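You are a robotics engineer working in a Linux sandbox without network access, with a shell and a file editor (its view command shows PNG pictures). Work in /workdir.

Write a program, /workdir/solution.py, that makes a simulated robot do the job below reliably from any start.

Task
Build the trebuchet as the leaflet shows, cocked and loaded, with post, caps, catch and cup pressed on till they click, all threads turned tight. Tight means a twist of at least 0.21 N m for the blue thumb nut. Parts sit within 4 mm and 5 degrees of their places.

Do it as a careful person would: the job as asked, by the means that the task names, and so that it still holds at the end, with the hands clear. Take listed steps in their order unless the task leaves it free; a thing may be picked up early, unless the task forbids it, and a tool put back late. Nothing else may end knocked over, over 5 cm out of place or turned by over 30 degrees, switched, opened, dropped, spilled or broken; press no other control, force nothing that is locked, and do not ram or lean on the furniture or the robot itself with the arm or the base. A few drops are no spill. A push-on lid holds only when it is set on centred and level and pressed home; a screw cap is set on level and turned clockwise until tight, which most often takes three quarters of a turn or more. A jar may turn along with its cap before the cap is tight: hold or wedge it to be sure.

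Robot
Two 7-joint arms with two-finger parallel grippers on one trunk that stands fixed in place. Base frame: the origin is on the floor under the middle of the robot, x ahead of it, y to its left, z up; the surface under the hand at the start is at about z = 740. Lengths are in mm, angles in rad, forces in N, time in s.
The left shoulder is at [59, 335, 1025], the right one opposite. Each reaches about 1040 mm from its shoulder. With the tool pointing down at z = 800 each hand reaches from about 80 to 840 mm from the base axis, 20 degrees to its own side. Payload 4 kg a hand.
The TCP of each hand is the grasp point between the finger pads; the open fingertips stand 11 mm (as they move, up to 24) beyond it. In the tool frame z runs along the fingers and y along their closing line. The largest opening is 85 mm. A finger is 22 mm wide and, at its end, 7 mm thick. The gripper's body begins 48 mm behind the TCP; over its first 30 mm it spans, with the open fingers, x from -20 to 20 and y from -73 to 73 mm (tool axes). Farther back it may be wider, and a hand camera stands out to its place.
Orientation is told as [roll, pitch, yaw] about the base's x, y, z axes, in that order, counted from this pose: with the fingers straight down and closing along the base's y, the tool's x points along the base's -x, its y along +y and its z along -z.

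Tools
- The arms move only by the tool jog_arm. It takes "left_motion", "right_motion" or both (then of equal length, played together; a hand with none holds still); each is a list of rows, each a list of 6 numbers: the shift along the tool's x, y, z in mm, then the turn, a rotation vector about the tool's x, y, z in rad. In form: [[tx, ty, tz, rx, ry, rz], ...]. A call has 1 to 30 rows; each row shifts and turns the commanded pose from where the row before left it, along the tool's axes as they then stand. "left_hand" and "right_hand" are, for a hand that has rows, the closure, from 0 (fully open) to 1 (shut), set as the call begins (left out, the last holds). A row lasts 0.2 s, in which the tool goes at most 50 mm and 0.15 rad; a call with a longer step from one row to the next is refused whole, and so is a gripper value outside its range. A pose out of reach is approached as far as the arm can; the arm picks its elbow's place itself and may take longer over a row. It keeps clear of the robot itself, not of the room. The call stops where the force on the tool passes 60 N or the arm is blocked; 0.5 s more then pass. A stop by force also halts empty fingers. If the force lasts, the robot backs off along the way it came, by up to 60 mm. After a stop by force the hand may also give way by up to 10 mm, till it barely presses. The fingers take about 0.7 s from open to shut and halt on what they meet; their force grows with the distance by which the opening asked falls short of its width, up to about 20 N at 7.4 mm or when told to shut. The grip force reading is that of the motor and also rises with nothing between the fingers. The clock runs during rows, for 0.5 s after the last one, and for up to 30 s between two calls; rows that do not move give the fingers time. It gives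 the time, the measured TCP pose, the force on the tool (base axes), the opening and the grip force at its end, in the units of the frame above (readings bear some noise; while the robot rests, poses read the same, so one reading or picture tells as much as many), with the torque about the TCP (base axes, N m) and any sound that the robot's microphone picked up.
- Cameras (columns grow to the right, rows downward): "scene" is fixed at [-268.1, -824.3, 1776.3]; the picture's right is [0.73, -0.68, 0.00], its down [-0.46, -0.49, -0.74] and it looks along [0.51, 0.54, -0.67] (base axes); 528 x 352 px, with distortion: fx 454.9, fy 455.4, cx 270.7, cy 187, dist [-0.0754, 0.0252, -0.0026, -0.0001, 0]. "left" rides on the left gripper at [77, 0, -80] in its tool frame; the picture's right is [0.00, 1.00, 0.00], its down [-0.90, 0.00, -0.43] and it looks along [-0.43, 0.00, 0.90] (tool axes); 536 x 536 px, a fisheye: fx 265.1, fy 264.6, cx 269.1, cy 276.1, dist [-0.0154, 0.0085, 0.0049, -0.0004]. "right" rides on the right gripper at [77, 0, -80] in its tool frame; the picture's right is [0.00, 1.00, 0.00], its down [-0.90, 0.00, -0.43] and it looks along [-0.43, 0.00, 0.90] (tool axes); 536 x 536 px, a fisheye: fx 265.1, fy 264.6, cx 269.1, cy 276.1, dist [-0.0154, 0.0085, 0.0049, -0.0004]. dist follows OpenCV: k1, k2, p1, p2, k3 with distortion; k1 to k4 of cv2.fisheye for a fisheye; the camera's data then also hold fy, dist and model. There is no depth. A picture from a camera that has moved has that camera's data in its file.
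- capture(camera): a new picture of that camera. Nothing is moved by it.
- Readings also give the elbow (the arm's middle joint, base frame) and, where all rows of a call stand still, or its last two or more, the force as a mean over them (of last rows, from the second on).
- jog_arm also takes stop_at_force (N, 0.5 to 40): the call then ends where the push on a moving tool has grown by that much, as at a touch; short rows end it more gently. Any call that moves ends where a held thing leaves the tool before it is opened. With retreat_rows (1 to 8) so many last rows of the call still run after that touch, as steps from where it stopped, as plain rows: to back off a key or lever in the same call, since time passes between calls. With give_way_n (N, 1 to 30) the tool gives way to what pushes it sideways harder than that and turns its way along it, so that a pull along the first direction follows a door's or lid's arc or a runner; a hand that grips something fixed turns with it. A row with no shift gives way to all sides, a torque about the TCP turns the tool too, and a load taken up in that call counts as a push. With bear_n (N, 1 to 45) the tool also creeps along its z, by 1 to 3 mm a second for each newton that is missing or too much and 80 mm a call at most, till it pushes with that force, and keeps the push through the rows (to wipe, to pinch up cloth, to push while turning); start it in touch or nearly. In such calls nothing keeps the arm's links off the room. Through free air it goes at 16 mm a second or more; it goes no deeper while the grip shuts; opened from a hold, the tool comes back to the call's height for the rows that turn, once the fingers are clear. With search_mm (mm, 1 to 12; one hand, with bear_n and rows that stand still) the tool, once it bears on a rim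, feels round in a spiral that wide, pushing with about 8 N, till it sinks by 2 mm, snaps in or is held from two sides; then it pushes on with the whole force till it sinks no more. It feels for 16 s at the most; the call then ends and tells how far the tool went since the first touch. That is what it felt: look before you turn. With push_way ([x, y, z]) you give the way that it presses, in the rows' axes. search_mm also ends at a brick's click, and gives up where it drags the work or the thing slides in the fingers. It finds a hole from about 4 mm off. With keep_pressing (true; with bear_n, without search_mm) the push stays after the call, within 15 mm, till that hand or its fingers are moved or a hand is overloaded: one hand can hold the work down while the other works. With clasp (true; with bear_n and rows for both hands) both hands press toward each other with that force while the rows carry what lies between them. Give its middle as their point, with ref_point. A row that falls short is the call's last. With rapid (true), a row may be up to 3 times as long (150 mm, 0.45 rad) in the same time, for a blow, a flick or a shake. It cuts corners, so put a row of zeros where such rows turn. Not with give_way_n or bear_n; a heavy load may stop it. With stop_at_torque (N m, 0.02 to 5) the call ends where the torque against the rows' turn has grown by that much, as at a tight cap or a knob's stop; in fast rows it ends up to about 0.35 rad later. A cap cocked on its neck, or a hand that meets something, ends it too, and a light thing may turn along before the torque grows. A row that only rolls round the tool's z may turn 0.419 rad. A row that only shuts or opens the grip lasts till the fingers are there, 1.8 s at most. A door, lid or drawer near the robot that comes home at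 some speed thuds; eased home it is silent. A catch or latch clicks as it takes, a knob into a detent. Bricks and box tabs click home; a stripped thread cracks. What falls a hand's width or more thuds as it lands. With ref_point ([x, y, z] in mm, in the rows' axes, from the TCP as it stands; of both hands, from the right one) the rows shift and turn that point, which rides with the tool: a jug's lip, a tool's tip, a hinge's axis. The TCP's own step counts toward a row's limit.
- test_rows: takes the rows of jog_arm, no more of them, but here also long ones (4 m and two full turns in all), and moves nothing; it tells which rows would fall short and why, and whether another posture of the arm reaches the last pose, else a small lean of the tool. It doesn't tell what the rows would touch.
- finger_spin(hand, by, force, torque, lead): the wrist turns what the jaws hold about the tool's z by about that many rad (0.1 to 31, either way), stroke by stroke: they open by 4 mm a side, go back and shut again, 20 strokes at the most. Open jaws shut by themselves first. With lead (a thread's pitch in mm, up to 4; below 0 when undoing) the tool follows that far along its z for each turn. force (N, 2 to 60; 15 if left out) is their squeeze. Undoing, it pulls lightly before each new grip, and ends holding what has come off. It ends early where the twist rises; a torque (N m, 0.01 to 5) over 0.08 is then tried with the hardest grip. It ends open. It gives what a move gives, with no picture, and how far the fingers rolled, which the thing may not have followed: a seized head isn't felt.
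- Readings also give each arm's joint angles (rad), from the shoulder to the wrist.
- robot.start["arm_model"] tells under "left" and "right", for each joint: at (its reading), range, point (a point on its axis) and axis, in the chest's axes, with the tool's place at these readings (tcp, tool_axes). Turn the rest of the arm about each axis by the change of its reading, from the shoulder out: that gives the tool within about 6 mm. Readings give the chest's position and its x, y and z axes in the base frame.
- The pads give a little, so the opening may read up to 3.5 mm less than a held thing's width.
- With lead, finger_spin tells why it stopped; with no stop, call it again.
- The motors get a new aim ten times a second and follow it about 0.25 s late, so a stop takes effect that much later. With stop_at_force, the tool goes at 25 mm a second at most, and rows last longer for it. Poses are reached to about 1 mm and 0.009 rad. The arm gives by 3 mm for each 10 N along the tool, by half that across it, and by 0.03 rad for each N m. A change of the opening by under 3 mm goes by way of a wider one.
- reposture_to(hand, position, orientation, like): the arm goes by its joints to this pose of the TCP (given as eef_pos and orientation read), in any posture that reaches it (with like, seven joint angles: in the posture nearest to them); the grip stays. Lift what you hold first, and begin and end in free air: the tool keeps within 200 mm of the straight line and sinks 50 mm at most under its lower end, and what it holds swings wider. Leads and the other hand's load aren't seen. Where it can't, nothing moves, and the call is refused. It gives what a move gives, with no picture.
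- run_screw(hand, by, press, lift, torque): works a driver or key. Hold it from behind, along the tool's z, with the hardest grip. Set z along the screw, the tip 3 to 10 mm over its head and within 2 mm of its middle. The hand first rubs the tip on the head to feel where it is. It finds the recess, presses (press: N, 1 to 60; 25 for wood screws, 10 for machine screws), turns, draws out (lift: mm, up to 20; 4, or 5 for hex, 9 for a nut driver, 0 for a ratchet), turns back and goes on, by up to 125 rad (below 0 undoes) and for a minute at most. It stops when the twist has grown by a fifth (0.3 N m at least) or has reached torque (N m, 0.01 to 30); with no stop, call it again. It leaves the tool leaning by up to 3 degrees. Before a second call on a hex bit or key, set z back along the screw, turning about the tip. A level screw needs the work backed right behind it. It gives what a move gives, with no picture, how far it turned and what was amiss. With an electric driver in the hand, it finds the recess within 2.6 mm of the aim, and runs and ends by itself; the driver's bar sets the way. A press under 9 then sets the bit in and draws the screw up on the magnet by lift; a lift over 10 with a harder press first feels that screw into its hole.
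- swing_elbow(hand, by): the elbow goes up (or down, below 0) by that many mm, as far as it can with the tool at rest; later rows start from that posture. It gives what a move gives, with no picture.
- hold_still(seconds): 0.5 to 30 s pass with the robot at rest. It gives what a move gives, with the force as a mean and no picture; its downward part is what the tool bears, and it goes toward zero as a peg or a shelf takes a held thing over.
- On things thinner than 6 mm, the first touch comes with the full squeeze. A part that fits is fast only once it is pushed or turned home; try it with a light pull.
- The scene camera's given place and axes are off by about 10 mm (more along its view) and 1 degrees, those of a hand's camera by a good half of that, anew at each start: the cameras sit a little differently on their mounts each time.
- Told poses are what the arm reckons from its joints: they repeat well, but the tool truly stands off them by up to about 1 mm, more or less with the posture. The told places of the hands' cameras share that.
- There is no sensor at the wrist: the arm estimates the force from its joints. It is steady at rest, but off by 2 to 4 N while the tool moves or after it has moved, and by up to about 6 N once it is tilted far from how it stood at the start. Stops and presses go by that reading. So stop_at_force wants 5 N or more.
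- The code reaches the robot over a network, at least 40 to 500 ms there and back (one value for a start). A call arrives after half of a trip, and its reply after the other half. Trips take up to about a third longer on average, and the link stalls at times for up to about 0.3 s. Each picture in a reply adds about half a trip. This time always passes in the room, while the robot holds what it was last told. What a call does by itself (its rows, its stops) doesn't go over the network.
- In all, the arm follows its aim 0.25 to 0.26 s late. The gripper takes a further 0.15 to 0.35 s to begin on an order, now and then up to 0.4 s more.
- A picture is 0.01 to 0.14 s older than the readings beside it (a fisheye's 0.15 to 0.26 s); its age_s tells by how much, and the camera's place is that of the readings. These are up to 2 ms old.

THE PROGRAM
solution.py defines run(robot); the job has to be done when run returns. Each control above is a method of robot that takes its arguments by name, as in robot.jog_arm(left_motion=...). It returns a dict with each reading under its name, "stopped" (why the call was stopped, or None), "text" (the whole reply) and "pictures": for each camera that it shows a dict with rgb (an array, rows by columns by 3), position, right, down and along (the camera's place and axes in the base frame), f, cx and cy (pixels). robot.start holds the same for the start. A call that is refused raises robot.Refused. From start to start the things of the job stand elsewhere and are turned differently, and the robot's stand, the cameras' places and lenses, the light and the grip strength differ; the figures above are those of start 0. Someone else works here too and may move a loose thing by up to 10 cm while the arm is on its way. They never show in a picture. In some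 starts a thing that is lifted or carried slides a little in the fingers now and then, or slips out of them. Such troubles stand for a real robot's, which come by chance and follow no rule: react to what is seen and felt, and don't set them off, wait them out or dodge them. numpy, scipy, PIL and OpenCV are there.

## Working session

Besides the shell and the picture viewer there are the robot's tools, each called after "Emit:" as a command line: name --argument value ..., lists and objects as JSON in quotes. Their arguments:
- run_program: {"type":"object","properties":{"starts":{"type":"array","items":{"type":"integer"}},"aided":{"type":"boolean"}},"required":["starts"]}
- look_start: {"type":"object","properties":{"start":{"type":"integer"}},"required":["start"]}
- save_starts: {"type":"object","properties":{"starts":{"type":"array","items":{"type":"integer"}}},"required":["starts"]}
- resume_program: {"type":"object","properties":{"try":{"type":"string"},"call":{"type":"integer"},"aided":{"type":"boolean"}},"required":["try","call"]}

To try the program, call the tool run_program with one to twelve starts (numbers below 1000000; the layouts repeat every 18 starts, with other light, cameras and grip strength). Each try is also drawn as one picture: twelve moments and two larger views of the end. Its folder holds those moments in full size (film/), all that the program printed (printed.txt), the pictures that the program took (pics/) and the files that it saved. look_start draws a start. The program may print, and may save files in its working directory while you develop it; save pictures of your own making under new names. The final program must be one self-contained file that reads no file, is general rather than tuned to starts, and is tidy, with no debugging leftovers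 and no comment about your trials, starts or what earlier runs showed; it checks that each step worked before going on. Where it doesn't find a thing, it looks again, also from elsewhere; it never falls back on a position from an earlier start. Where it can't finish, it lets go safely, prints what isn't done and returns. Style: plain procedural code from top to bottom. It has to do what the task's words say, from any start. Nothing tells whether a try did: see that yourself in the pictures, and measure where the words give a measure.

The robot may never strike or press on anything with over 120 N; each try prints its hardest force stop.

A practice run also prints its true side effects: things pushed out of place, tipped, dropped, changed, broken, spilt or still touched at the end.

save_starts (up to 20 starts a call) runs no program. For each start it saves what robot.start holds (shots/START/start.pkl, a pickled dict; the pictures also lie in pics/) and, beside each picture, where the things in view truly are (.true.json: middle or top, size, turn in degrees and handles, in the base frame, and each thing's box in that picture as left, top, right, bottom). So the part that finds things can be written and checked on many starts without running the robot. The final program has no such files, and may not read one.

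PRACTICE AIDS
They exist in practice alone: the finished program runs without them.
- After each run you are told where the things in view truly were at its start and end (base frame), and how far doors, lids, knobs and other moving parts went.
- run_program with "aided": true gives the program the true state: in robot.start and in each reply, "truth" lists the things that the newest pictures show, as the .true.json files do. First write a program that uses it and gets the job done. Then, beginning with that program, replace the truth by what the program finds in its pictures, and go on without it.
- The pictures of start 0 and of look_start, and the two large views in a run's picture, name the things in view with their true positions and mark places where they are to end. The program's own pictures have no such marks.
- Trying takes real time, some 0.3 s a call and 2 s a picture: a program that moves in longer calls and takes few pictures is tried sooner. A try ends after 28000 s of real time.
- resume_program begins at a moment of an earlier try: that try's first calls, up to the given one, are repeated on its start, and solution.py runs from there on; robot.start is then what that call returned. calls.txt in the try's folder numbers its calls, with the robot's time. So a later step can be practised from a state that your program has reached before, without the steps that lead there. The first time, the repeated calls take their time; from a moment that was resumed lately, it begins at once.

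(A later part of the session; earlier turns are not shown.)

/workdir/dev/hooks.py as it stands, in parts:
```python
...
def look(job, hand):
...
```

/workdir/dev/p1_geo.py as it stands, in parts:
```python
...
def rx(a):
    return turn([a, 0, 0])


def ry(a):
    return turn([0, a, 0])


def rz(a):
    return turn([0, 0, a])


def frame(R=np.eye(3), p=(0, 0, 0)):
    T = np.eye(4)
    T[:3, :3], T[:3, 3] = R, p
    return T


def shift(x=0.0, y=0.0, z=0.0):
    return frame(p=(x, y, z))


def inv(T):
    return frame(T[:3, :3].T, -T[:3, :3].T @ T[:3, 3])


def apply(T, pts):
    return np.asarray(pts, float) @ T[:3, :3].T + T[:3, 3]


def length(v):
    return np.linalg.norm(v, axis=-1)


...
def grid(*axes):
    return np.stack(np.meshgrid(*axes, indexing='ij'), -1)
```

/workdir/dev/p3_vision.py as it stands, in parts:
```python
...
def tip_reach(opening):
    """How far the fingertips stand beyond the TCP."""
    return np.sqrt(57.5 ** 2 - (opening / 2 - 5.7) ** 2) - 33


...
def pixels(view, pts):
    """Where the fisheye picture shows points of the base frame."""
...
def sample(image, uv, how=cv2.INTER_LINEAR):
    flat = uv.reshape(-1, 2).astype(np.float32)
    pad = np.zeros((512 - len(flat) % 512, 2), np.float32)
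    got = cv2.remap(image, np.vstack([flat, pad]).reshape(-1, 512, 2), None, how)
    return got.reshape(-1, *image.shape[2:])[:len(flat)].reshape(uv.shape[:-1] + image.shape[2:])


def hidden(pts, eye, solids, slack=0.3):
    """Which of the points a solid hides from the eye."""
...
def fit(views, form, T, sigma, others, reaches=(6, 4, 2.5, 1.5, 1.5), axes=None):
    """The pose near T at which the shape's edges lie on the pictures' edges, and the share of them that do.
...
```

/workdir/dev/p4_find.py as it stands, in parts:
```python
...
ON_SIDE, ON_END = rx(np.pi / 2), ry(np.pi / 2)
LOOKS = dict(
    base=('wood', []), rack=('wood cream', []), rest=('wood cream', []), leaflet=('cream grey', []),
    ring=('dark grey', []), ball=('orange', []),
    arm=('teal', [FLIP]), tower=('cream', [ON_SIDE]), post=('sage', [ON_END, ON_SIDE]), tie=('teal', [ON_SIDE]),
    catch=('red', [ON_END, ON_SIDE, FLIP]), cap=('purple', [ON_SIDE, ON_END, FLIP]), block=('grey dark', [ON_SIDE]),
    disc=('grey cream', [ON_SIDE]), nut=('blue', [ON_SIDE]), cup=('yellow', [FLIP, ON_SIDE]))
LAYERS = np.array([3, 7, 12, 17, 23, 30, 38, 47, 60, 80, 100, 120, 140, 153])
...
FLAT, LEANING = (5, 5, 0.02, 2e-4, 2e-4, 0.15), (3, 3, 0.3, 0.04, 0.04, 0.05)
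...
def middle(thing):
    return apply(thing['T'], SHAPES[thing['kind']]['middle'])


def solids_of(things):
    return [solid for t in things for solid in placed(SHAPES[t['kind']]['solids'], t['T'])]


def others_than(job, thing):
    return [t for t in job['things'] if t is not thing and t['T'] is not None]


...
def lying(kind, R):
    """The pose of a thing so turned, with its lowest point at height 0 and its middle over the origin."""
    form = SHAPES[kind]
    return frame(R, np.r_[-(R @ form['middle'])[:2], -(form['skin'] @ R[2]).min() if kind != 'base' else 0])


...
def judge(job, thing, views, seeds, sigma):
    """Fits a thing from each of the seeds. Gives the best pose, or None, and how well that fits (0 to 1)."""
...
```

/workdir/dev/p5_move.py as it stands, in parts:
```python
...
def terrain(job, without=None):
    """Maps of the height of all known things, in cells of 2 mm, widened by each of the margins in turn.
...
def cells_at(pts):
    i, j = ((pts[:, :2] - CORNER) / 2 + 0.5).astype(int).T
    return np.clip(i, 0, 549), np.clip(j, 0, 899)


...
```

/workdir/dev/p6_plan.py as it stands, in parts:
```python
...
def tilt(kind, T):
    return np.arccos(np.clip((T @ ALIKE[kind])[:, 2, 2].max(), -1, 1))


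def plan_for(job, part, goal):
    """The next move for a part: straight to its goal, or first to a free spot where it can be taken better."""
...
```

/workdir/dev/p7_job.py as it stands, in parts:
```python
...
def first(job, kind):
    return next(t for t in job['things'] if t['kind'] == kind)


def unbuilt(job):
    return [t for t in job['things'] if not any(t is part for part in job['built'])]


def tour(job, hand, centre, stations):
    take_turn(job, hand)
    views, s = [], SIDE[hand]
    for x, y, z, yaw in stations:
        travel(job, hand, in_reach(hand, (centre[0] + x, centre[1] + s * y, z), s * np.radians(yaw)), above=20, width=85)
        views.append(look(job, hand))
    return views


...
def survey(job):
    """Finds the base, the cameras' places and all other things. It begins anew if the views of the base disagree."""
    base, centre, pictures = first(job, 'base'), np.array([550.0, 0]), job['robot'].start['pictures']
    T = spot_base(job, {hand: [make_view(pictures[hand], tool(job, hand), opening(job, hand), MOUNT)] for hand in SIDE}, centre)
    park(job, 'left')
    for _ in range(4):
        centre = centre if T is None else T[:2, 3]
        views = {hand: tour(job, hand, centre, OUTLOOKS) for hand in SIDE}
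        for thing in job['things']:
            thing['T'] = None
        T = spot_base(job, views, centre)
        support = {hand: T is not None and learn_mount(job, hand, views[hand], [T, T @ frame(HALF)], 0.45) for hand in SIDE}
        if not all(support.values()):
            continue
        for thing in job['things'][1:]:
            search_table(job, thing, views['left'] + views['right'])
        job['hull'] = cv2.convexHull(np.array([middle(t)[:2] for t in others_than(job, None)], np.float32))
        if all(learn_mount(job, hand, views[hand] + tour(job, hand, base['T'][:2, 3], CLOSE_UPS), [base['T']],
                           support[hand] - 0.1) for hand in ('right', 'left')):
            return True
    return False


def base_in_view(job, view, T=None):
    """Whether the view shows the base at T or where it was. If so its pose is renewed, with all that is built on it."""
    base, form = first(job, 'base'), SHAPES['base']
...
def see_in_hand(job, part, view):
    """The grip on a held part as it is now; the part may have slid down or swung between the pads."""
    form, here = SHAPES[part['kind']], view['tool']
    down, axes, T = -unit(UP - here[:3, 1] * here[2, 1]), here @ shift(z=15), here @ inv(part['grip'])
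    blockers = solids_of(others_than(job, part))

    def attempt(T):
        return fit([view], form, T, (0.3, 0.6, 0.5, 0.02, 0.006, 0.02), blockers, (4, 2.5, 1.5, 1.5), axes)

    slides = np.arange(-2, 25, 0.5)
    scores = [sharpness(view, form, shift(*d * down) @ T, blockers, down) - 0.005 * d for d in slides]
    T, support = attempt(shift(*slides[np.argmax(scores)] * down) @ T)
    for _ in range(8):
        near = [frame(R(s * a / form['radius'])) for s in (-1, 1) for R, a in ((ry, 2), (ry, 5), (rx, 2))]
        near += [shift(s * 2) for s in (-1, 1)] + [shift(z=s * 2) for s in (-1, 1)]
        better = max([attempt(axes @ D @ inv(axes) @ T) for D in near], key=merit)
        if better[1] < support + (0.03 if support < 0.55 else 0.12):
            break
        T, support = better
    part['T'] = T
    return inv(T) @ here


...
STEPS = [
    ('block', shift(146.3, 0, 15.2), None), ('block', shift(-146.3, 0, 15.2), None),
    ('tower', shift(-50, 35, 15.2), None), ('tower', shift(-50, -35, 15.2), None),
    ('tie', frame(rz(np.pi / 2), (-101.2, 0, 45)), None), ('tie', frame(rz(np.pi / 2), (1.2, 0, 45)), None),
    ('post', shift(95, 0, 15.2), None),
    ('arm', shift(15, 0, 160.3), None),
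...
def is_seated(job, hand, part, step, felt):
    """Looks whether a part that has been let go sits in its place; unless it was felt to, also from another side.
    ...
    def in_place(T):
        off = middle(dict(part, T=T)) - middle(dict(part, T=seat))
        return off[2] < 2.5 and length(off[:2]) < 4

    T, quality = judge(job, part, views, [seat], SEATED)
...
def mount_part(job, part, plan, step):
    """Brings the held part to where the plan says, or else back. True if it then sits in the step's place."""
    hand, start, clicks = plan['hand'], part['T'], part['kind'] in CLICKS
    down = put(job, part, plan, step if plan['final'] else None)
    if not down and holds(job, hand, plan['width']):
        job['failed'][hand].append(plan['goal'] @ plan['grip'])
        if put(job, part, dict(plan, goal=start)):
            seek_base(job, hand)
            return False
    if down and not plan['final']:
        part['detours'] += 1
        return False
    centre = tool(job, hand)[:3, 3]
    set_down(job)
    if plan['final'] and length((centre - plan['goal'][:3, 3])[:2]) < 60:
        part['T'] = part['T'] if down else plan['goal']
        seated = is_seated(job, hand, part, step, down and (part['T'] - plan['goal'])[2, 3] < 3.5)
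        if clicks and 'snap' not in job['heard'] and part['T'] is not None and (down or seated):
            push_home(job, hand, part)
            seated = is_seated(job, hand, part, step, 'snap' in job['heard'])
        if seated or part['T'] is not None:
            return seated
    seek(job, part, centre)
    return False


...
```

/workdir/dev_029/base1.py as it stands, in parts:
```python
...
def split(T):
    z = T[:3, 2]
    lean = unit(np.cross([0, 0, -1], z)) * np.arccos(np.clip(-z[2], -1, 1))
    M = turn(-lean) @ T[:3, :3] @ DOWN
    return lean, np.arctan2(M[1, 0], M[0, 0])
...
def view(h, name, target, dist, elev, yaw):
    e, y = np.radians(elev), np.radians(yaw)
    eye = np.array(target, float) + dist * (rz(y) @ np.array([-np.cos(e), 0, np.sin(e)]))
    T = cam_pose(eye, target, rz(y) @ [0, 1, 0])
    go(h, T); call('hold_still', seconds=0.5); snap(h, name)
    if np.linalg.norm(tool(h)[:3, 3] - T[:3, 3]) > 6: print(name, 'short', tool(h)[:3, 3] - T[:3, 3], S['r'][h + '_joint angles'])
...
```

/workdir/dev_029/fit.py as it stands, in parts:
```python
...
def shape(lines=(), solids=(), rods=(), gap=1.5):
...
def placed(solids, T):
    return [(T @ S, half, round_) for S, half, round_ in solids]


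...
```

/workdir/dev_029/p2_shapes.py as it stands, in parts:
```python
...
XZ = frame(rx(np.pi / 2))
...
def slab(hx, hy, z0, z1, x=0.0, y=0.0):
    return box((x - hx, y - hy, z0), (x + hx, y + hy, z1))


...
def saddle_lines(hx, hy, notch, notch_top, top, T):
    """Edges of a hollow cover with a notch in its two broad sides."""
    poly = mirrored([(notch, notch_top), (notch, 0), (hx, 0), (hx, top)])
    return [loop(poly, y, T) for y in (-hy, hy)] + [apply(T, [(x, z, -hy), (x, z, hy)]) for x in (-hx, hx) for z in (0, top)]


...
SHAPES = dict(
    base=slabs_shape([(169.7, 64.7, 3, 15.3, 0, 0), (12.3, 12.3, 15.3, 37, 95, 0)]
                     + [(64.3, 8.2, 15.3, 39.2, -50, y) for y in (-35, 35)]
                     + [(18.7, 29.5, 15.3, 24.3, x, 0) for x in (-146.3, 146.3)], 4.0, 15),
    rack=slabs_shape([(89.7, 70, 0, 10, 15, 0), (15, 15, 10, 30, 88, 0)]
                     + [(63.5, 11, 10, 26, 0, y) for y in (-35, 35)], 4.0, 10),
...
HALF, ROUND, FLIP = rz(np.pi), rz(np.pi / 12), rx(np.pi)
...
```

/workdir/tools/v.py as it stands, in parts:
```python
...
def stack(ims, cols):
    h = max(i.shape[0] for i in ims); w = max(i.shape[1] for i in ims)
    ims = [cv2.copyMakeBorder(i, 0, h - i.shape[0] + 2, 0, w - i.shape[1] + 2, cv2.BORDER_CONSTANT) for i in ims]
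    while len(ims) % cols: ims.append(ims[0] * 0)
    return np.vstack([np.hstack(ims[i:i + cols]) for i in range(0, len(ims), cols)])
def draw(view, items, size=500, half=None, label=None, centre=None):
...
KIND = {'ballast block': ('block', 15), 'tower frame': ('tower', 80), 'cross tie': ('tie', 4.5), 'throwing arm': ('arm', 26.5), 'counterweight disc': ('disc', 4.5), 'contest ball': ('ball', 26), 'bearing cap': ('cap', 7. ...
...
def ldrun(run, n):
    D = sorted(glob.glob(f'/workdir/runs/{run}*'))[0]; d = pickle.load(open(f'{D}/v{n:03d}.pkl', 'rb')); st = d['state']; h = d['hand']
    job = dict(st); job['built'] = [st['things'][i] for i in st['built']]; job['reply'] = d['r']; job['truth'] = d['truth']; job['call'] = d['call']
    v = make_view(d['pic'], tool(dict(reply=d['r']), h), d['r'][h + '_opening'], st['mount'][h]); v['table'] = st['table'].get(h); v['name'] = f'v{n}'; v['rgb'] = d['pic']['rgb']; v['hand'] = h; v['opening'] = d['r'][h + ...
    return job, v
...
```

View /workdir/tmp/a.png

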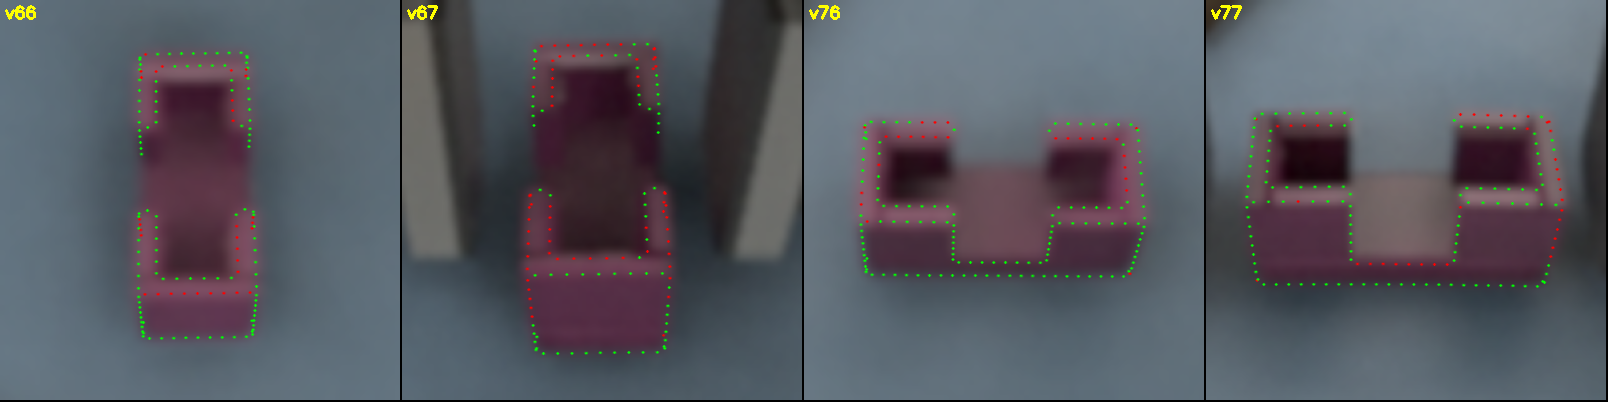

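```bash
cd /workdir; cat > tmp/a.py <<'E'
exec(open('tools/v.py').read())
import re
rim=[np.array([(s*6,-7.1,0),(s*6,-4.8,0),(s*15.1,-4.8,0),(s*15.1,4.8,0),(s*6,4.8,0),(s*6,7.1,0)]) for s in (-1,1)]
form=shape(saddle_lines(17.2, 7.1, 6, 10.9, 14.8, XZ)+rim, [slab(17.2, 7.1, 0, 14.8)])
sk=form['skin']; ed=form['pts']
far=length(sk[:,None]-ed).min(1)>2.2
plain=sk[far&(sk[:,2]>0)&((np.abs(sk[:,0])>6)|(sk[:,2]>11))]
def scores(job,part,v,T):
    bl=solids_of(others_than(job,part)); out=[]
    for k in range(4):
        U=T@shift(z=7.4)@frame(rx(k*np.pi/2))@shift(z=-7.4)
        U,s=fit([v],form,U,FLAT,bl)
        p=apply(U,plain); p=p[~hidden(p,v['cam'][:3,3],placed(form['solids'],U)+bl+v['fingers'])]
        uv=pixels(v,p); g=np.hypot(length(sample(v['gx'],uv)),length(sample(v['gy'],uv)))
        out.append((s,np.mean(np.clip((g/v['grain']-1.5)/3,0,1))))
    return out
for d in sorted(glob.glob('runs/030*')):
    L=open(d+'/log.txt').read().split('\n')
    for i,l in enumerate(L):
        if 'TAKE cap' in l:
            m=next((re.search(r' v(\d+)\]',x) for x in L[i+1:i+4] if 'judge cap 1' in x),None)
            if not m: continue
            n=int(m.group(1)); job,v=ldrun(d[5:],n)
            part=min([t for t in job['things'] if t['kind']=='cap' and t['T'] is not None],key=lambda t:length(middle(t)-v['tool'][:3,3]))
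            T,q=judge(job,part,[v],[part['T']],FLAT)
            if T is None: continue
            print(d[5:],n,f'g{v["grain"]:.1f}',' | '.join(f'{s:.2f} {b:.2f} = {s-b:5.2f}' for s,b in scores(job,part,v,T)))
E
python3 tmp/a.py
```

```text
030_start36 54 g1.1 0.85 0.24 =  0.62 | 0.59 0.24 =  0.36 | 0.66 0.52 =  0.14 | 0.76 0.49 =  0.27
030_start36 58 g0.9 0.88 0.24 =  0.64 | 0.61 0.15 =  0.46 | 0.61 0.61 =  0.00 | 0.79 0.55 =  0.24
030_start37 51 g1.1 0.97 0.24 =  0.73 | 0.61 0.21 =  0.40 | 0.64 0.62 =  0.02 | 0.75 0.52 =  0.23
030_start37 55 g1.2 0.92 0.44 =  0.47 | 0.76 0.56 =  0.21 | 0.68 0.90 = -0.22 | 0.79 0.66 =  0.13
030_start41 54 g1.1 0.85 0.28 =  0.56 | 0.57 0.21 =  0.36 | 0.61 0.69 = -0.08 | 0.75 0.55 =  0.20
030_start41 58 g0.7 0.91 0.55 =  0.36 | 0.58 0.43 =  0.15 | 0.62 1.00 = -0.38 | 0.66 0.80 = -0.14
030_start42 52 g1.0 0.90 0.36 =  0.54 | 0.60 0.33 =  0.27 | 0.65 0.71 = -0.06 | 0.73 0.62 =  0.11
030_start42 56 g1.2 0.91 0.29 =  0.63 | 0.61 0.29 =  0.32 | 0.67 0.74 = -0.07 | 0.79 0.58 =  0.21
030_start44 51 g1.1 0.77 0.21 =  0.56 | 0.50 0.29 =  0.20 | 0.52 0.52 =  0.00 | 0.57 0.50 =  0.07
030_start44 55 g1.5 0.89 0.38 =  0.51 | 0.79 0.62 =  0.16 | 0.71 0.76 = -0.06 | 0.78 0.36 =  0.42
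030_start45 57 g1.2 0.84 0.26 =  0.58 | 0.49 0.31 =  0.18 | 0.56 0.56 = -0.00 | 0.64 0.53 =  0.11
030_start45 61 g1.0 0.75 0.43 =  0.31 | 0.81 0.39 =  0.42 | 0.60 0.84 = -0.24 | 0.74 0.68 =  0.05
030_start47 54 g1.0 0.92 0.34 =  0.58 | 0.60 0.41 =  0.19 | 0.59 0.76 = -0.16 | 0.75 0.63 =  0.12
030_start47 58 g1.1 0.71 0.44 =  0.27 | 0.78 0.44 =  0.34 | 0.60 0.80 = -0.20 | 0.79 0.62 =  0.17
030_start48 64 g0.5 0.66 0.48 =  0.19 | 0.47 0.49 = -0.03 | 0.49 0.75 = -0.26 | 0.59 0.73 = -0.14
030_start48 68 g0.8 0.51 0.70 = -0.19 | 0.32 0.77 = -0.45 | 0.49 1.00 = -0.51 | 0.43 0.89 = -0.46
030_start50 63 g0.9 0.89 0.27 =  0.62 | 0.63 0.19 =  0.44 | 0.68 0.73 = -0.05 | 0.77 0.58 =  0.19
030_start50 67 g0.5 0.87 0.55 =  0.32 | 0.78 0.77 =  0.01 | 0.61 1.00 = -0.39 | 0.76 0.70 =  0.06
030_start51 51 g1.1 0.65 0.67 = -0.02 | 0.60 0.81 = -0.21 | 0.45 1.00 = -0.55 | 0.60 0.70 = -0.10
030_start51 55 g0.8 0.80 0.28 =  0.51 | 0.44 0.29 =  0.15 | 0.56 0.54 =  0.02 | 0.46 0.52 = -0.06
030_start52 57 g0.6 0.83 0.40 =  0.43 | 0.61 0.27 =  0.34 | 0.64 0.92 = -0.28 | 0.79 0.72 =  0.06
030_start52 61 g0.5 0.81 0.50 =  0.31 | 0.77 0.55 =  0.22 | 0.61 0.89 = -0.28 | 0.79 0.77 =  0.02
030_start52 66 g0.6 0.81 0.85 = -0.04 | 0.88 0.83 =  0.04 | 0.77 0.84 = -0.07 | 0.83 0.90 = -0.07
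030_start52 76 g0.5 0.79 0.84 = -0.05 | 0.60 0.97 = -0.36 | 0.85 0.66 =  0.19 | 0.79 0.82 = -0.02
030_start52 87 g0.5 0.78 0.96 = -0.18 | 0.59 0.97 = -0.38 | 0.87 1.00 = -0.13 | 0.78 0.95 = -0.17
030_start52 97 g0.6 0.70 0.91 = -0.21 | 0.76 0.91 = -0.15 | 0.75 0.92 = -0.17 | 0.72 0.95 = -0.23
030_start53 51 g0.6 0.74 0.81 = -0.08 | 0.59 0.87 = -0.29 | 0.62 1.00 = -0.38 | 0.66 0.78 = -0.12
030_start53 55 g0.5 0.78 0.82 = -0.04 | 0.54 0.77 = -0.23 | 0.56 0.91 = -0.35 | 0.58 0.93 = -0.35
```

```bash
cd /workdir; cat > tmp/a.py <<'E'
exec(open('tools/v.py').read())
import re
form=SHAPES['cap']
def scores(job,part,v,T):
    out=[]
    face=grid(np.linspace(-15,15,21),np.linspace(-5.4,5.4,9),[7.3]).reshape(-1,3)
    C=T@shift(z=7.4)
    tone=np.log(sample(v['soft'],pixels(v,apply(C,face)))+10)
    for k in range(4):
        p=face@rx(k*np.pi/2)+(0,0,7.4)
        closed=(p[:,2]>1)&((np.abs(p[:,0])>7)|(p[:,2]>11.5))
        dev=length(tone-np.median(tone[closed],0)) if closed.any() else 0
        out.append(np.mean(np.where(closed,np.minimum(dev,0.4),0.13)))
    return out
for d in sorted(glob.glob('runs/030*')):
    L=open(d+'/log.txt').read().split('\n')
    for i,l in enumerate(L):
        if 'TAKE cap' in l:
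            m=next((re.search(r' v(\d+)\]',x) for x in L[i+1:i+4] if 'judge cap 1' in x),None)
            if not m: continue
            n=int(m.group(1)); job,v=ldrun(d[5:],n)
            part=min([t for t in job['things'] if t['kind']=='cap' and t['T'] is not None],key=lambda t:length(middle(t)-v['tool'][:3,3]))
            T,q=judge(job,part,[v],[part['T']],FLAT)
            if T is None: continue
            print(d[5:],n,f'g{v["grain"]:.1f}',' | '.join(f'{s:.3f}' for s in scores(job,part,v,T)))
E
python3 tmp/a.py
```

```text
030_start36 54 g1.1 0.046 | 0.082 | 0.130 | 0.086
030_start36 58 g0.9 0.023 | 0.064 | 0.130 | 0.064
030_start37 51 g1.1 0.073 | 0.109 | 0.130 | 0.109
030_start37 55 g1.2 0.043 | 0.083 | 0.130 | 0.083
030_start41 54 g1.1 0.036 | 0.072 | 0.130 | 0.074
030_start41 58 g0.7 0.081 | 0.098 | 0.130 | 0.099
030_start42 52 g1.0 0.070 | 0.102 | 0.130 | 0.104
030_start42 56 g1.2 0.065 | 0.102 | 0.130 | 0.103
030_start44 51 g1.1 0.070 | 0.106 | 0.130 | 0.106
030_start44 55 g1.5 0.075 | 0.097 | 0.130 | 0.092
030_start45 57 g1.2 0.051 | 0.090 | 0.130 | 0.090
030_start45 61 g1.0 0.091 | 0.120 | 0.130 | 0.120
030_start47 54 g1.0 0.052 | 0.088 | 0.130 | 0.089
030_start47 58 g1.1 0.134 | 0.156 | 0.130 | 0.156
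030_start48 64 g0.5 0.077 | 0.109 | 0.130 | 0.109
030_start48 68 g0.8 0.157 | 0.164 | 0.130 | 0.159
030_start50 63 g0.9 0.044 | 0.080 | 0.130 | 0.080
030_start50 67 g0.5 0.034 | 0.070 | 0.130 | 0.073
030_start51 51 g1.1 0.201 | 0.198 | 0.130 | 0.190
030_start51 55 g0.8 0.138 | 0.159 | 0.130 | 0.161
030_start52 57 g0.6 0.035 | 0.073 | 0.130 | 0.075
030_start52 61 g0.5 0.026 | 0.067 | 0.130 | 0.069
030_start52 66 g0.6 0.272 | 0.254 | 0.130 | 0.257
030_start52 76 g0.5 0.298 | 0.258 | 0.130 | 0.257
030_start52 87 g0.5 0.298 | 0.257 | 0.130 | 0.256
030_start52 97 g0.6 0.234 | 0.207 | 0.130 | 0.206
030_start53 51 g0.6 0.185 | 0.197 | 0.130 | 0.193
030_start53 55 g0.5 0.121 | 0.131 | 0.130 | 0.138
```

```bash
cd /workdir; cat > tmp/a.py <<'E'
exec(open('tools/v.py').read())
ims=[]
for r,n in (('030_start47',58),('030_start48',68),('030_start51',51),('030_start51',55),('030_start53',51),('030_start53',55),('030_start52',97),('030_start45',61)):
    job,v=ldrun(r,n)
    part=min([t for t in job['things'] if t['kind']=='cap' and t['T'] is not None],key=lambda t:length(middle(t)-v['tool'][:3,3]))
    T,q=judge(job,part,[v],[part['T']],FLAT)
    ims.append(draw(v,[(SHAPES['cap'],T,[])],size=330,label=f"{r[-2:]} v{n} q{q:.2f}"))
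cv2.imwrite('tmp/a.png',stack(ims,4))
E
python3 tmp/a.py
```

```text
(no output)
```

View /workdir/tmp/a.png

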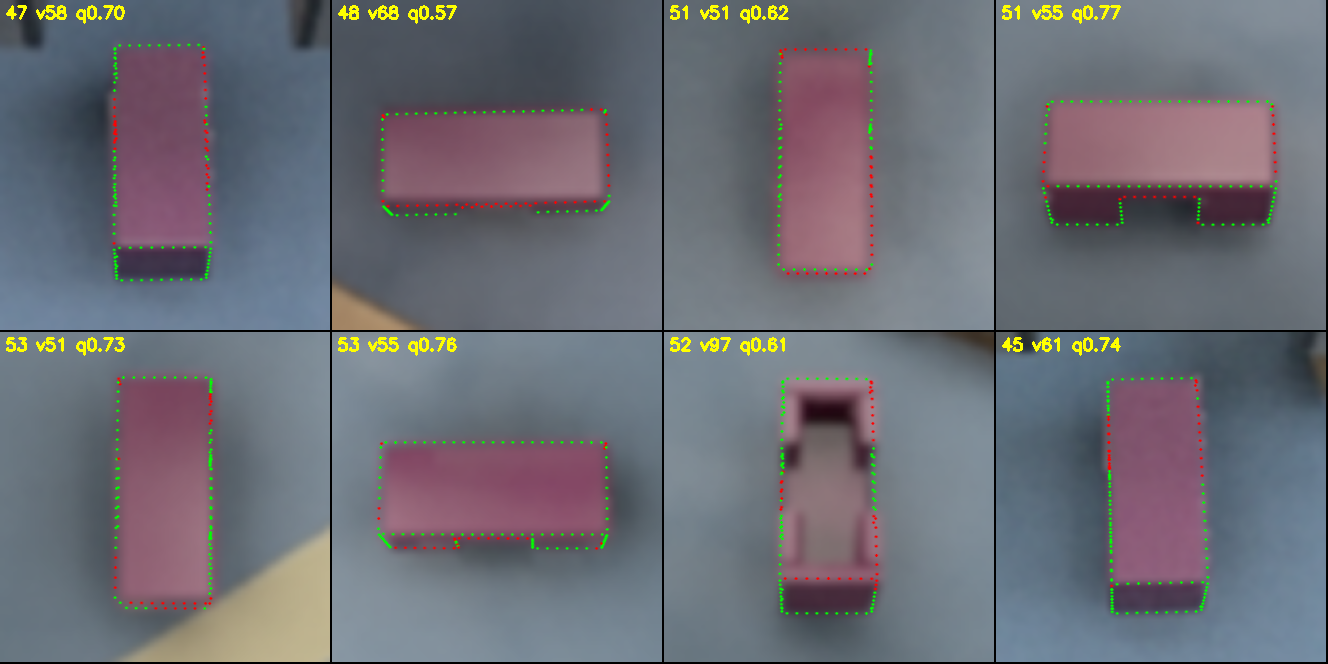

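```bash
cd /workdir; cat > tmp/a.py <<'E'
exec(open('tools/v.py').read())
import re
form=SHAPES['cap']
def scores(job,part,v,T):
    out=[]
    face=grid(np.arange(-14.5,15),np.arange(-5,5.5),[7.3])[:,:,0]
    C=T@shift(z=7.4)
    tone=np.log(sample(v['soft'],pixels(v,apply(C,face)))+10)
    G=np.hypot(*[length(g) for g in np.gradient(tone,axis=(0,1))])
    busy=np.clip((G-0.04)/0.08,0,1)
    for k in range(4):
        p=face@rx(k*np.pi/2)+(0,0,7.4)
        closed=(p[...,2]>1)&((np.abs(p[...,0])>8)|(p[...,2]>12))
        out.append(np.mean(np.where(closed,busy,0.25)))
    return out+[np.median(G),np.percentile(G,90)]
for d in sorted(glob.glob('runs/030*')+glob.glob('runs/029*')):
    L=open(d+'/log.txt' if os.path.exists(d+'/log.txt') else d+'/printed.txt').read().split('\n')
    for i,l in enumerate(L):
        if 'TAKE cap' in l:
            m=next((re.search(r' v(\d+)\]',x) for x in L[i+1:i+4] if 'judge cap 1' in x),None)
            if not m: continue
            n=int(m.group(1)); job,v=ldrun(d[5:],n)
            part=min([t for t in job['things'] if t['kind']=='cap' and t['T'] is not None],key=lambda t:length(middle(t)-v['tool'][:3,3]))
            T,q=judge(job,part,[v],[part['T']],FLAT)
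            if T is None: continue
            print(d[5:],n,f'q{q:.2f}',' | '.join(f'{s:.3f}' for s in scores(job,part,v,T)))
E
python3 tmp/a.py
```

```text
029_start37 57 q0.75 0.002 | 0.122 | 0.250 | 0.123 | 0.017 | 0.031
029_start37 61 q0.60 0.001 | 0.122 | 0.250 | 0.122 | 0.015 | 0.027
029_start38 54 q0.83 0.002 | 0.122 | 0.250 | 0.124 | 0.015 | 0.026
029_start38 58 q0.75 0.007 | 0.127 | 0.250 | 0.127 | 0.022 | 0.038
029_start39 52 q0.92 0.000 | 0.121 | 0.250 | 0.121 | 0.017 | 0.029
029_start39 56 q0.84 0.000 | 0.121 | 0.250 | 0.121 | 0.016 | 0.027
029_start40 59 q0.88 0.011 | 0.128 | 0.250 | 0.130 | 0.021 | 0.038
029_start40 63 q0.84 0.007 | 0.126 | 0.250 | 0.126 | 0.024 | 0.039
029_start43 54 q0.96 0.017 | 0.128 | 0.250 | 0.138 | 0.016 | 0.041
029_start43 58 q0.85 0.000 | 0.121 | 0.250 | 0.121 | 0.012 | 0.018
029_start45 57 q0.00 0.001 | 0.122 | 0.250 | 0.122 | 0.016 | 0.030
029_start45 58 q0.73 0.000 | 0.121 | 0.250 | 0.121 | 0.018 | 0.028
029_start45 62 q0.91 0.001 | 0.122 | 0.250 | 0.122 | 0.018 | 0.031
029_start46 51 q0.89 0.000 | 0.121 | 0.250 | 0.121 | 0.013 | 0.021
029_start46 54 q0.80 0.002 | 0.123 | 0.250 | 0.123 | 0.014 | 0.024
029_start46 58 q0.88 0.000 | 0.121 | 0.250 | 0.121 | 0.015 | 0.025
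029_start49 54 q0.82 0.000 | 0.121 | 0.250 | 0.121 | 0.015 | 0.024
029_start49 58 q0.85 0.095 | 0.178 | 0.250 | 0.178 | 0.035 | 0.068
030_start36 54 q0.82 0.025 | 0.133 | 0.250 | 0.144 | 0.020 | 0.043
030_start36 58 q0.85 0.000 | 0.121 | 0.250 | 0.121 | 0.016 | 0.026
030_start37 51 q0.97 0.001 | 0.122 | 0.250 | 0.122 | 0.018 | 0.031
030_start37 55 q0.89 0.001 | 0.122 | 0.250 | 0.122 | 0.016 | 0.027
030_start41 54 q0.81 0.005 | 0.123 | 0.250 | 0.126 | 0.020 | 0.036
030_start41 58 q0.89 0.034 | 0.137 | 0.250 | 0.138 | 0.031 | 0.050
030_start42 52 q0.86 0.033 | 0.139 | 0.250 | 0.152 | 0.019 | 0.047
030_start42 56 q0.88 0.023 | 0.132 | 0.250 | 0.143 | 0.018 | 0.043
030_start44 51 q0.74 0.000 | 0.121 | 0.250 | 0.121 | 0.015 | 0.026
030_start44 55 q0.87 0.023 | 0.136 | 0.250 | 0.138 | 0.027 | 0.047
030_start45 57 q0.81 0.001 | 0.122 | 0.250 | 0.123 | 0.017 | 0.030
030_start45 61 q0.74 0.002 | 0.123 | 0.250 | 0.122 | 0.018 | 0.033
030_start47 54 q0.88 0.000 | 0.121 | 0.250 | 0.121 | 0.015 | 0.024
030_start47 58 q0.70 0.008 | 0.123 | 0.250 | 0.123 | 0.026 | 0.041
030_start48 64 q0.65 0.000 | 0.121 | 0.250 | 0.121 | 0.014 | 0.023
030_start48 68 q0.57 0.049 | 0.148 | 0.250 | 0.148 | 0.038 | 0.053
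030_start50 63 q0.86 0.002 | 0.121 | 0.250 | 0.123 | 0.014 | 0.027
030_start50 67 q0.85 0.000 | 0.121 | 0.250 | 0.121 | 0.011 | 0.020
030_start51 51 q0.62 0.062 | 0.142 | 0.250 | 0.142 | 0.040 | 0.055
030_start51 55 q0.77 0.000 | 0.121 | 0.250 | 0.122 | 0.017 | 0.030
030_start52 57 q0.80 0.001 | 0.122 | 0.250 | 0.122 | 0.013 | 0.023
030_start52 61 q0.79 0.001 | 0.122 | 0.250 | 0.122 | 0.010 | 0.021
030_start52 66 q0.79 0.709 | 0.574 | 0.250 | 0.577 | 0.119 | 0.487
030_start52 76 q0.73 0.806 | 0.597 | 0.250 | 0.593 | 0.292 | 0.726
030_start52 87 q0.72 0.801 | 0.596 | 0.250 | 0.595 | 0.302 | 0.637
030_start52 97 q0.61 0.637 | 0.530 | 0.250 | 0.519 | 0.136 | 0.860
030_start53 51 q0.73 0.017 | 0.127 | 0.250 | 0.125 | 0.031 | 0.045
030_start53 55 q0.76 0.100 | 0.186 | 0.250 | 0.186 | 0.039 | 0.066
```

```bash
cd /workdir; rm -rf dev_030; mkdir dev_030; cp dev/p*.py dev/hooks.py dev_030/
python3 - <<'E'
import re
def sub(f,a,b):
    s=open(f).read(); assert s.count(a)==1,(f,a,s.count(a)); open(f,'w').write(s.replace(a,b))
sub('dev/p4_find.py',"""    catch=('red', [ON_END, ON_SIDE, FLIP]), cap=('purple', [ON_SIDE, ON_END, FLIP]), block=('grey dark', [ON_SIDE]),
    disc=('grey cream', [ON_SIDE]), nut=('blue', [ON_SIDE]), cup=('yellow', [FLIP, ON_SIDE]))""",
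"""    catch=('red', [ON_END, ON_SIDE, ry(2.13), rx(2.04)]), cap=('purple', [ON_SIDE, ON_END, FLIP]),
    block=('grey dark', [ON_SIDE]), disc=('grey cream', [ON_SIDE]), nut=('blue', [ON_SIDE]), cup=('yellow', [FLIP, ON_SIDE]))""")
s=open('dev/p4_find.py').read().rstrip('\n')+'''


def roll_of_cap(view, T, blockers):
    """A cap has the same outline on each of its four long faces. Gives the pose in which its closed walls look plain."""
    eye, rolls = view['cam'][:3, 3], [T @ shift(z=7.4) @ frame(rx(k * np.pi / 2)) for k in range(4)]
    facing = max(rolls, key=lambda C: C[:3, 2] @ (eye - C[:3, 3]))
    face = apply(facing, grid(np.arange(-14.5, 15), np.arange(-5, 5.5), [7.3])[:, :, 0])
    tone = np.log(sample(view['soft'], pixels(view, face)) + 10)
    busy = np.clip(np.hypot(*map(length, np.gradient(tone, axis=(0, 1)))) / 0.09 - 0.55, 0, 1).ravel()
    seen = ~hidden(face.reshape(-1, 3), eye, blockers + view['fingers'])

    def score(U):
        x, _, z = apply(inv(U), face.reshape(-1, 3)).T
        wall = (z > 1) & ((np.abs(x) > 8) | (z > 12))
        return 0.5 * fit([view], SHAPES['cap'], U, FLAT, blockers)[1] - np.mean(np.where(wall, busy, 0.25) * seen)

    poses = [C @ shift(z=-7.4) for C in rolls]
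    return poses[np.argmax([score(U) + 0.03 * (k == 0) for k, U in enumerate(poses)])]


'''
open('dev/p4_find.py','w').write(s)
sub('dev/p7_job.py',"""        return False
    change, part['T'] =""","""        return False
    blockers = solids_of(others_than(job, part))
    if kind == 'cap':
        T = roll_of_cap(views[0], T, blockers)
    change, part['T'] =""")
sub('dev/p7_job.py',"""    views.append(look(job, hand))
    blockers = solids_of(others_than(job, part))
    T, _ = fit(views""","""    views.append(look(job, hand))
    T, _ = fit(views""")
sub('dev/p7_job.py',"""    slides = np.arange(-2, 25, 0.5)
""","""    skin = apply(inv(part['grip']), form['skin'])
    slides = np.arange(-2, min(25, tip_reach(job['held']['width']) - skin[np.abs(skin[:, 0]) < 11, 2].min()), 0.5)
""")
sub('dev/p7_job.py',"""        return off[2] < 2.5 and length(off[:2]) < 4
""","""        return off[2] < 2.5 and length(off[:2]) < 4 and (felt or tilt(kind, T) < 0.15)
""")
sub('dev/p7_job.py',"""        seated = is_seated(job, hand, part, step, down and (part['T'] - plan['goal'])[2, 3] < 3.5)
        if clicks and 'snap' not in job['heard'] and part['T'] is not None and (down or seated):
""","""        felt = 'snap' in job['heard'] if clicks else down and (part['T'] - plan['goal'])[2, 3] < 3.5
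        seated = is_seated(job, hand, part, step, felt)
        if clicks and not felt and (down or seated) and part['T'] is not None and tilt(part['kind'], part['T']) < 0.15:
""")
E
tail -c 300 dev/p4_find.py; head -c 200 dev/p5_move.py; cat dev/t_plan.py; cat runs/030_start52/printed.txt | head
```

```text
  wall = (z > 1) & ((np.abs(x) > 8) | (z > 12))
        return 0.5 * fit([view], SHAPES['cap'], U, FLAT, blockers)[1] - np.mean(np.where(wall, busy, 0.25) * seen)

    poses = [C @ shift(z=-7.4) for C in rolls]
    return poses[np.argmax([score(U) + 0.03 * (k == 0) for k, U in enumerate(poses)])]


# ---------------------------------------------------------------- reach and room
SIDE = dict(left=1, right=-1)
UP = np.array([0, 0, 1.0])
MARGINS = (0, 2, 4, 8, 12, 18)
CORNER = np.array([100.0, -900exec(open('/workdir/tools/v.py').read())
import json
def layout(s):
    th = {}
    for c in ('scene', 'left', 'right'):
        for t in json.load(open(f'/workdir/shots/{s}/pics/000_{c}.true.json'))['things']: th[t['name'], tuple(t['centre'])] = t
    things = [dict(kind=k, T=T, detours=0) for k, T in true_things(th.values())]
    job = dict(things=things, built=[], failed=dict(left=[], right=[])); B = first(job, 'base')['T']
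    tw = [t['T'] for t in things if t['kind'] == 'tower']
    things.append(dict(kind='rack', T=pose(*(tw[0] + tw[-1])[:2, 3] / 2, 740, yawof(tw[0])))); things.append(dict(kind='leaflet', T=pose(B[0, 3] + 210, B[1, 3], 740)))
    for k, p in (('nut', (B[0, 3] + 40, -470)), ('cup', (B[0, 3] - 60, -540))):
        if not any(t['kind'] == k for t in things): things.append(dict(kind=k, T=pose(*p, 740), detours=0))
    job['hull'] = cv2.convexHull(np.array([middle(t)[:2] for t in things], np.float32)); return job
if __name__ == '__main__':
  for s in map(int, sys.argv[1:]):
    job = layout(s); B = first(job, 'base')['T']; out = []; t0 = time.time()
    for kind, place, on in STEPS:
        for _ in range(4):
            loose = [t for t in job['things'] if t['kind'] == kind and not any(t is b for b in job['built'])]
            if not loose: part = dict(kind=kind); job['things'].append(part); break
            plan, part = min([(plan_for(job, t, B @ place), t) for t in loose], key=lambda p: p[0]['cost'])
            if not plan['hand']: out.append(f'{kind} NONE!!!'); break
            P = plan['start'] @ plan['reach']; tipz = apply(plan['grip'], (0, 0, tip_reach(plan['width'])))[2]
            out.append(f"{kind}{'' if plan['final'] else '>>'} {plan['hand'][0]}{plan['cost']:.1f} w{plan['width']:.0f} t{tipz:.0f}" + (f" L{np.degrees(np.arccos(-P[2, 2])):.0f}" if P[2, 2] > -0.99 else '') + (' askew' if np.abs(plan['reach'] - plan['grip']).max() > 0.01 else ''))
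            if plan['final']: break
            part['T'] = plan['goal']; part['detours'] += 1
        part['T'] = B @ place; job['built'].append(part)
    print(s, f'{time.time() - t0:.0f}s', '; '.join(out))
Not done: cap, disc, disc, disc, nut, cup, ball
real 2616 cpu 194 sim 1374.9 looks 133
```

```bash
cd /workdir; cat > dev/t_drop.py <<'E'
# t_drop.py KIND... : planner on parts lying in every rest at random spots, from real run states
exec(open('/workdir/tools/v.py').read())
import re
rng=np.random.default_rng(int(os.environ.get('SEED',0)))
runs=sorted(glob.glob('/workdir/runs/030*'))
for kind in sys.argv[1:]:
  for ri,R in enumerate([np.eye(3)]+LOOKS[kind][1]):
    if ri==0 and kind!='arm': continue
    for rep in range(int(os.environ.get('REPS',3))):
        d=runs[rng.integers(len(runs))]
        m=[re.search(r' v(\d+)\]',l) for l in open(d+'/log.txt') if f'TAKE {kind}' in l]
        if not m: continue
        job,v=ldrun(os.path.basename(d),int(m[0].group(1))+1); job['failed']=dict(left=[],right=[])
        step=STEPS[len(job['built'])]; goal=first(job,'base')['T']@step[1]
        part=min([t for t in unbuilt(job) if t['kind']==kind and t['T'] is not None],key=lambda t:length(middle(t)-v['tool'][:3,3]))
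        land=terrain(job,part)
        for _ in range(300):
            f=rng.uniform(0,0.7); p=part['T'][:2,3]*(1-f)+goal[:2,3]*f+rng.normal(0,40,2)
            T=frame(rz(rng.uniform(0,6.28)),(*p,740))@lying(kind,R)
            if land[(1,)+cells_at(apply(T,SHAPES[kind]['skin']))].max()<742: break
        else: print(kind,'no spot'); continue
        part['T']=T; out=[]; t0=time.time()
        for _ in range(5):
            plan=plan_for(job,part,goal)
            if not plan['hand']: out.append('NONE!!!'); break
            P=plan['start']@plan['reach']; Q=plan['goal']@plan['grip']
            out.append(f"{plan['hand'][0]}{plan['cost']:.1f} w{plan['width']:.0f} L{np.degrees(np.arccos(-P[2,2])):.0f}/{np.degrees(np.arccos(-Q[2,2])):.0f} ->t{np.degrees(tilt(kind,plan['goal'])):.0f}"+('' if plan['final'] else '>>'))
            if plan['final']: break
            part['T']=plan['goal']; part['detours']+=1
        print(kind,f't{np.degrees(tilt(kind,T)):.0f}',ri,d[-2:],p.round(),f'{time.time()-t0:.0f}s','; '.join(out),flush=True)
E
(timeout 560 python3 dev/t_drop.py cap tower tie block > tmp/d1.txt 2>&1 &  timeout 560 python3 dev/t_drop.py catch post cup disc nut arm > tmp/d2.txt 2>&1; wait); cat tmp/d1.txt tmp/d2.txt
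```

```text
cap t90 1 52 [490. 205.] 5s NONE!!!
cap t90 1 48 [662. 185.] 5s NONE!!!
cap t90 1 47 [606. 150.] 5s NONE!!!
cap t90 2 53 [776. 331.] 5s NONE!!!
cap t90 2 36 [510. 152.] 6s NONE!!!
cap t90 2 50 [531. 158.] 5s r11.1 w14 L45/45 ->t0>>; l3.8 w34 L0/0 ->t0
cap t180 3 44 [713. 492.] 9s l21.0 w14 L45/45 ->t90>>; r11.6 w14 L45/45 ->t0>>; l3.3 w34 L0/0 ->t0
cap t180 3 42 [582. 306.] 9s l20.6 w14 L45/45 ->t90>>; r11.5 w14 L45/45 ->t0>>; l4.0 w34 L0/0 ->t0
cap t180 3 47 [706. 235.] 12s l20.8 w14 L45/45 ->t90>>; l10.9 w14 L45/45 ->t0>>; l3.3 w34 L0/0 ->t0
tower no spot
tower no spot
tower no spot
tie t90 1 44 [435. 219.] 4s NONE!!!
tie t90 1 51 [514. 153.] 3s NONE!!!
tie t90 1 51 [478. 372.] 3s NONE!!!
block t90 1 48 [ 395. -390.] 4s r5.5 w30 L45/45 ->t0
block t90 1 50 [ 500. -234.] 4s l5.5 w30 L45/45 ->t0
block t90 1 36 [ 370. -323.] 4s r5.9 w30 L45/45 ->t0
catch t90 1 52 [489. 304.] 6s l10.2 w38 L46/45 ->t0
catch t90 1 48 [339. -57.] 8s l10.6 w38 L0/0 ->t90>>; r5.5 w38 L45/45 ->t0
catch t90 1 36 [457. 173.] 3s l8.0 w38 L45/45 ->t0
catch t90 2 47 [468. 349.] 3s l5.8 w6 L45/45 ->t0
catch t90 2 44 [437. 280.] 2s l4.7 w6 L45/45 ->t0
catch t90 2 51 [475. 245.] 3s l6.3 w6 L45/45 ->t0
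catch t122 3 51 [465. 234.] 12s l14.4 w38 L2/30 ->t90>>; r5.5 w38 L45/45 ->t0
catch t122 3 36 [331. 162.] 10s r11.2 w38 L17/15 ->t90>>; r5.4 w38 L45/45 ->t0
catch t122 3 44 [464. 283.] 10s l10.3 w38 L17/15 ->t90>>; r4.5 w38 L45/45 ->t0
catch t117 4 45 [396. 137.] 8s l8.9 w23 L12/15 ->t90>>; r4.5 w6 L45/45 ->t0
catch t117 4 37 [480. 315.] 9s l10.6 w23 L12/15 ->t90>>; l4.5 w6 L45/45 ->t0
catch t117 4 47 [384. 319.] 8s l8.9 w23 L12/15 ->t90>>; l4.5 w6 L45/45 ->t0
post t90 1 51 [571. 149.] 14s l15.9 w16 L10/0 ->t90>>; r4.6 w31 L45/45 ->t0
post t90 1 51 [556. 130.] 1s r4.8 w31 L45/45 ->t0
post t90 1 42 [552. 114.] 13s NONE!!!
post t90 2 53 [722. 135.] 11s NONE!!!
post t90 2 53 [750. 117.] 2s l6.5 w16 L45/45 ->t0
post t90 2 52 [662.  99.] 11s l14.7 w16 L18/15 ->t90>>; r3.0 w16 L45/45 ->t0
cup t180 1 48 [ 535. -299.] 5s r10.3 w49 L45/45 ->t90>>; l2.5 w49 L45/45 ->t0
cup t180 1 41 [ 628. -355.] 4s r10.3 w49 L45/45 ->t90>>; r2.5 w49 L45/45 ->t0
cup t180 1 47 [ 382. -133.] 6s l10.3 w49 L45/45 ->t90>>; r2.5 w49 L45/45 ->t0
cup t90 2 50 [391. -96.] 0s r2.5 w49 L45/45 ->t0
cup t90 2 37 [ 671. -259.] 0s r2.7 w49 L45/45 ->t0
/workdir/dev/t_drop.py:27: RuntimeWarning: invalid value encountered in arccos
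  out.append(f"{plan['hand'][0]}{plan['cost']:.1f} w{plan['width']:.0f} L{np.degrees(np.arccos(-P[2,2])):.0f}/{np.degrees(np.arccos(-Q[2,2])):.0f} ->t{np.degrees(tilt(kind,plan['goal'])):.0f}"+('' if plan['final'] else '>>'))
cup t90 2 45 [ 570. -336.] 3s r6.9 w49 L15/nan ->t90>>; r2.5 w49 L45/45 ->t0
disc t90 1 48 [ 448. -193.] 4s l6.2 w40 L47/45 ->t0
disc t90 1 36 [ 441. -328.] 10s r8.2 w40 Lnan/nan ->t90>>; r3.1 w40 L45/45 ->t0
nut t90 1 53 [ 706. -259.] 3s r3.3 w30 L45/45 ->t0
nut t90 1 37 [ 588. -313.] 3s r4.9 w30 L45/45 ->t0
nut t90 1 48 [ 588. -235.] 3s l3.3 w30 L45/45 ->t0
arm no spot
arm no spot
arm no spot
arm no spot
arm t180 1 47 [684.  96.] 1s NONE!!!
arm no spot
```

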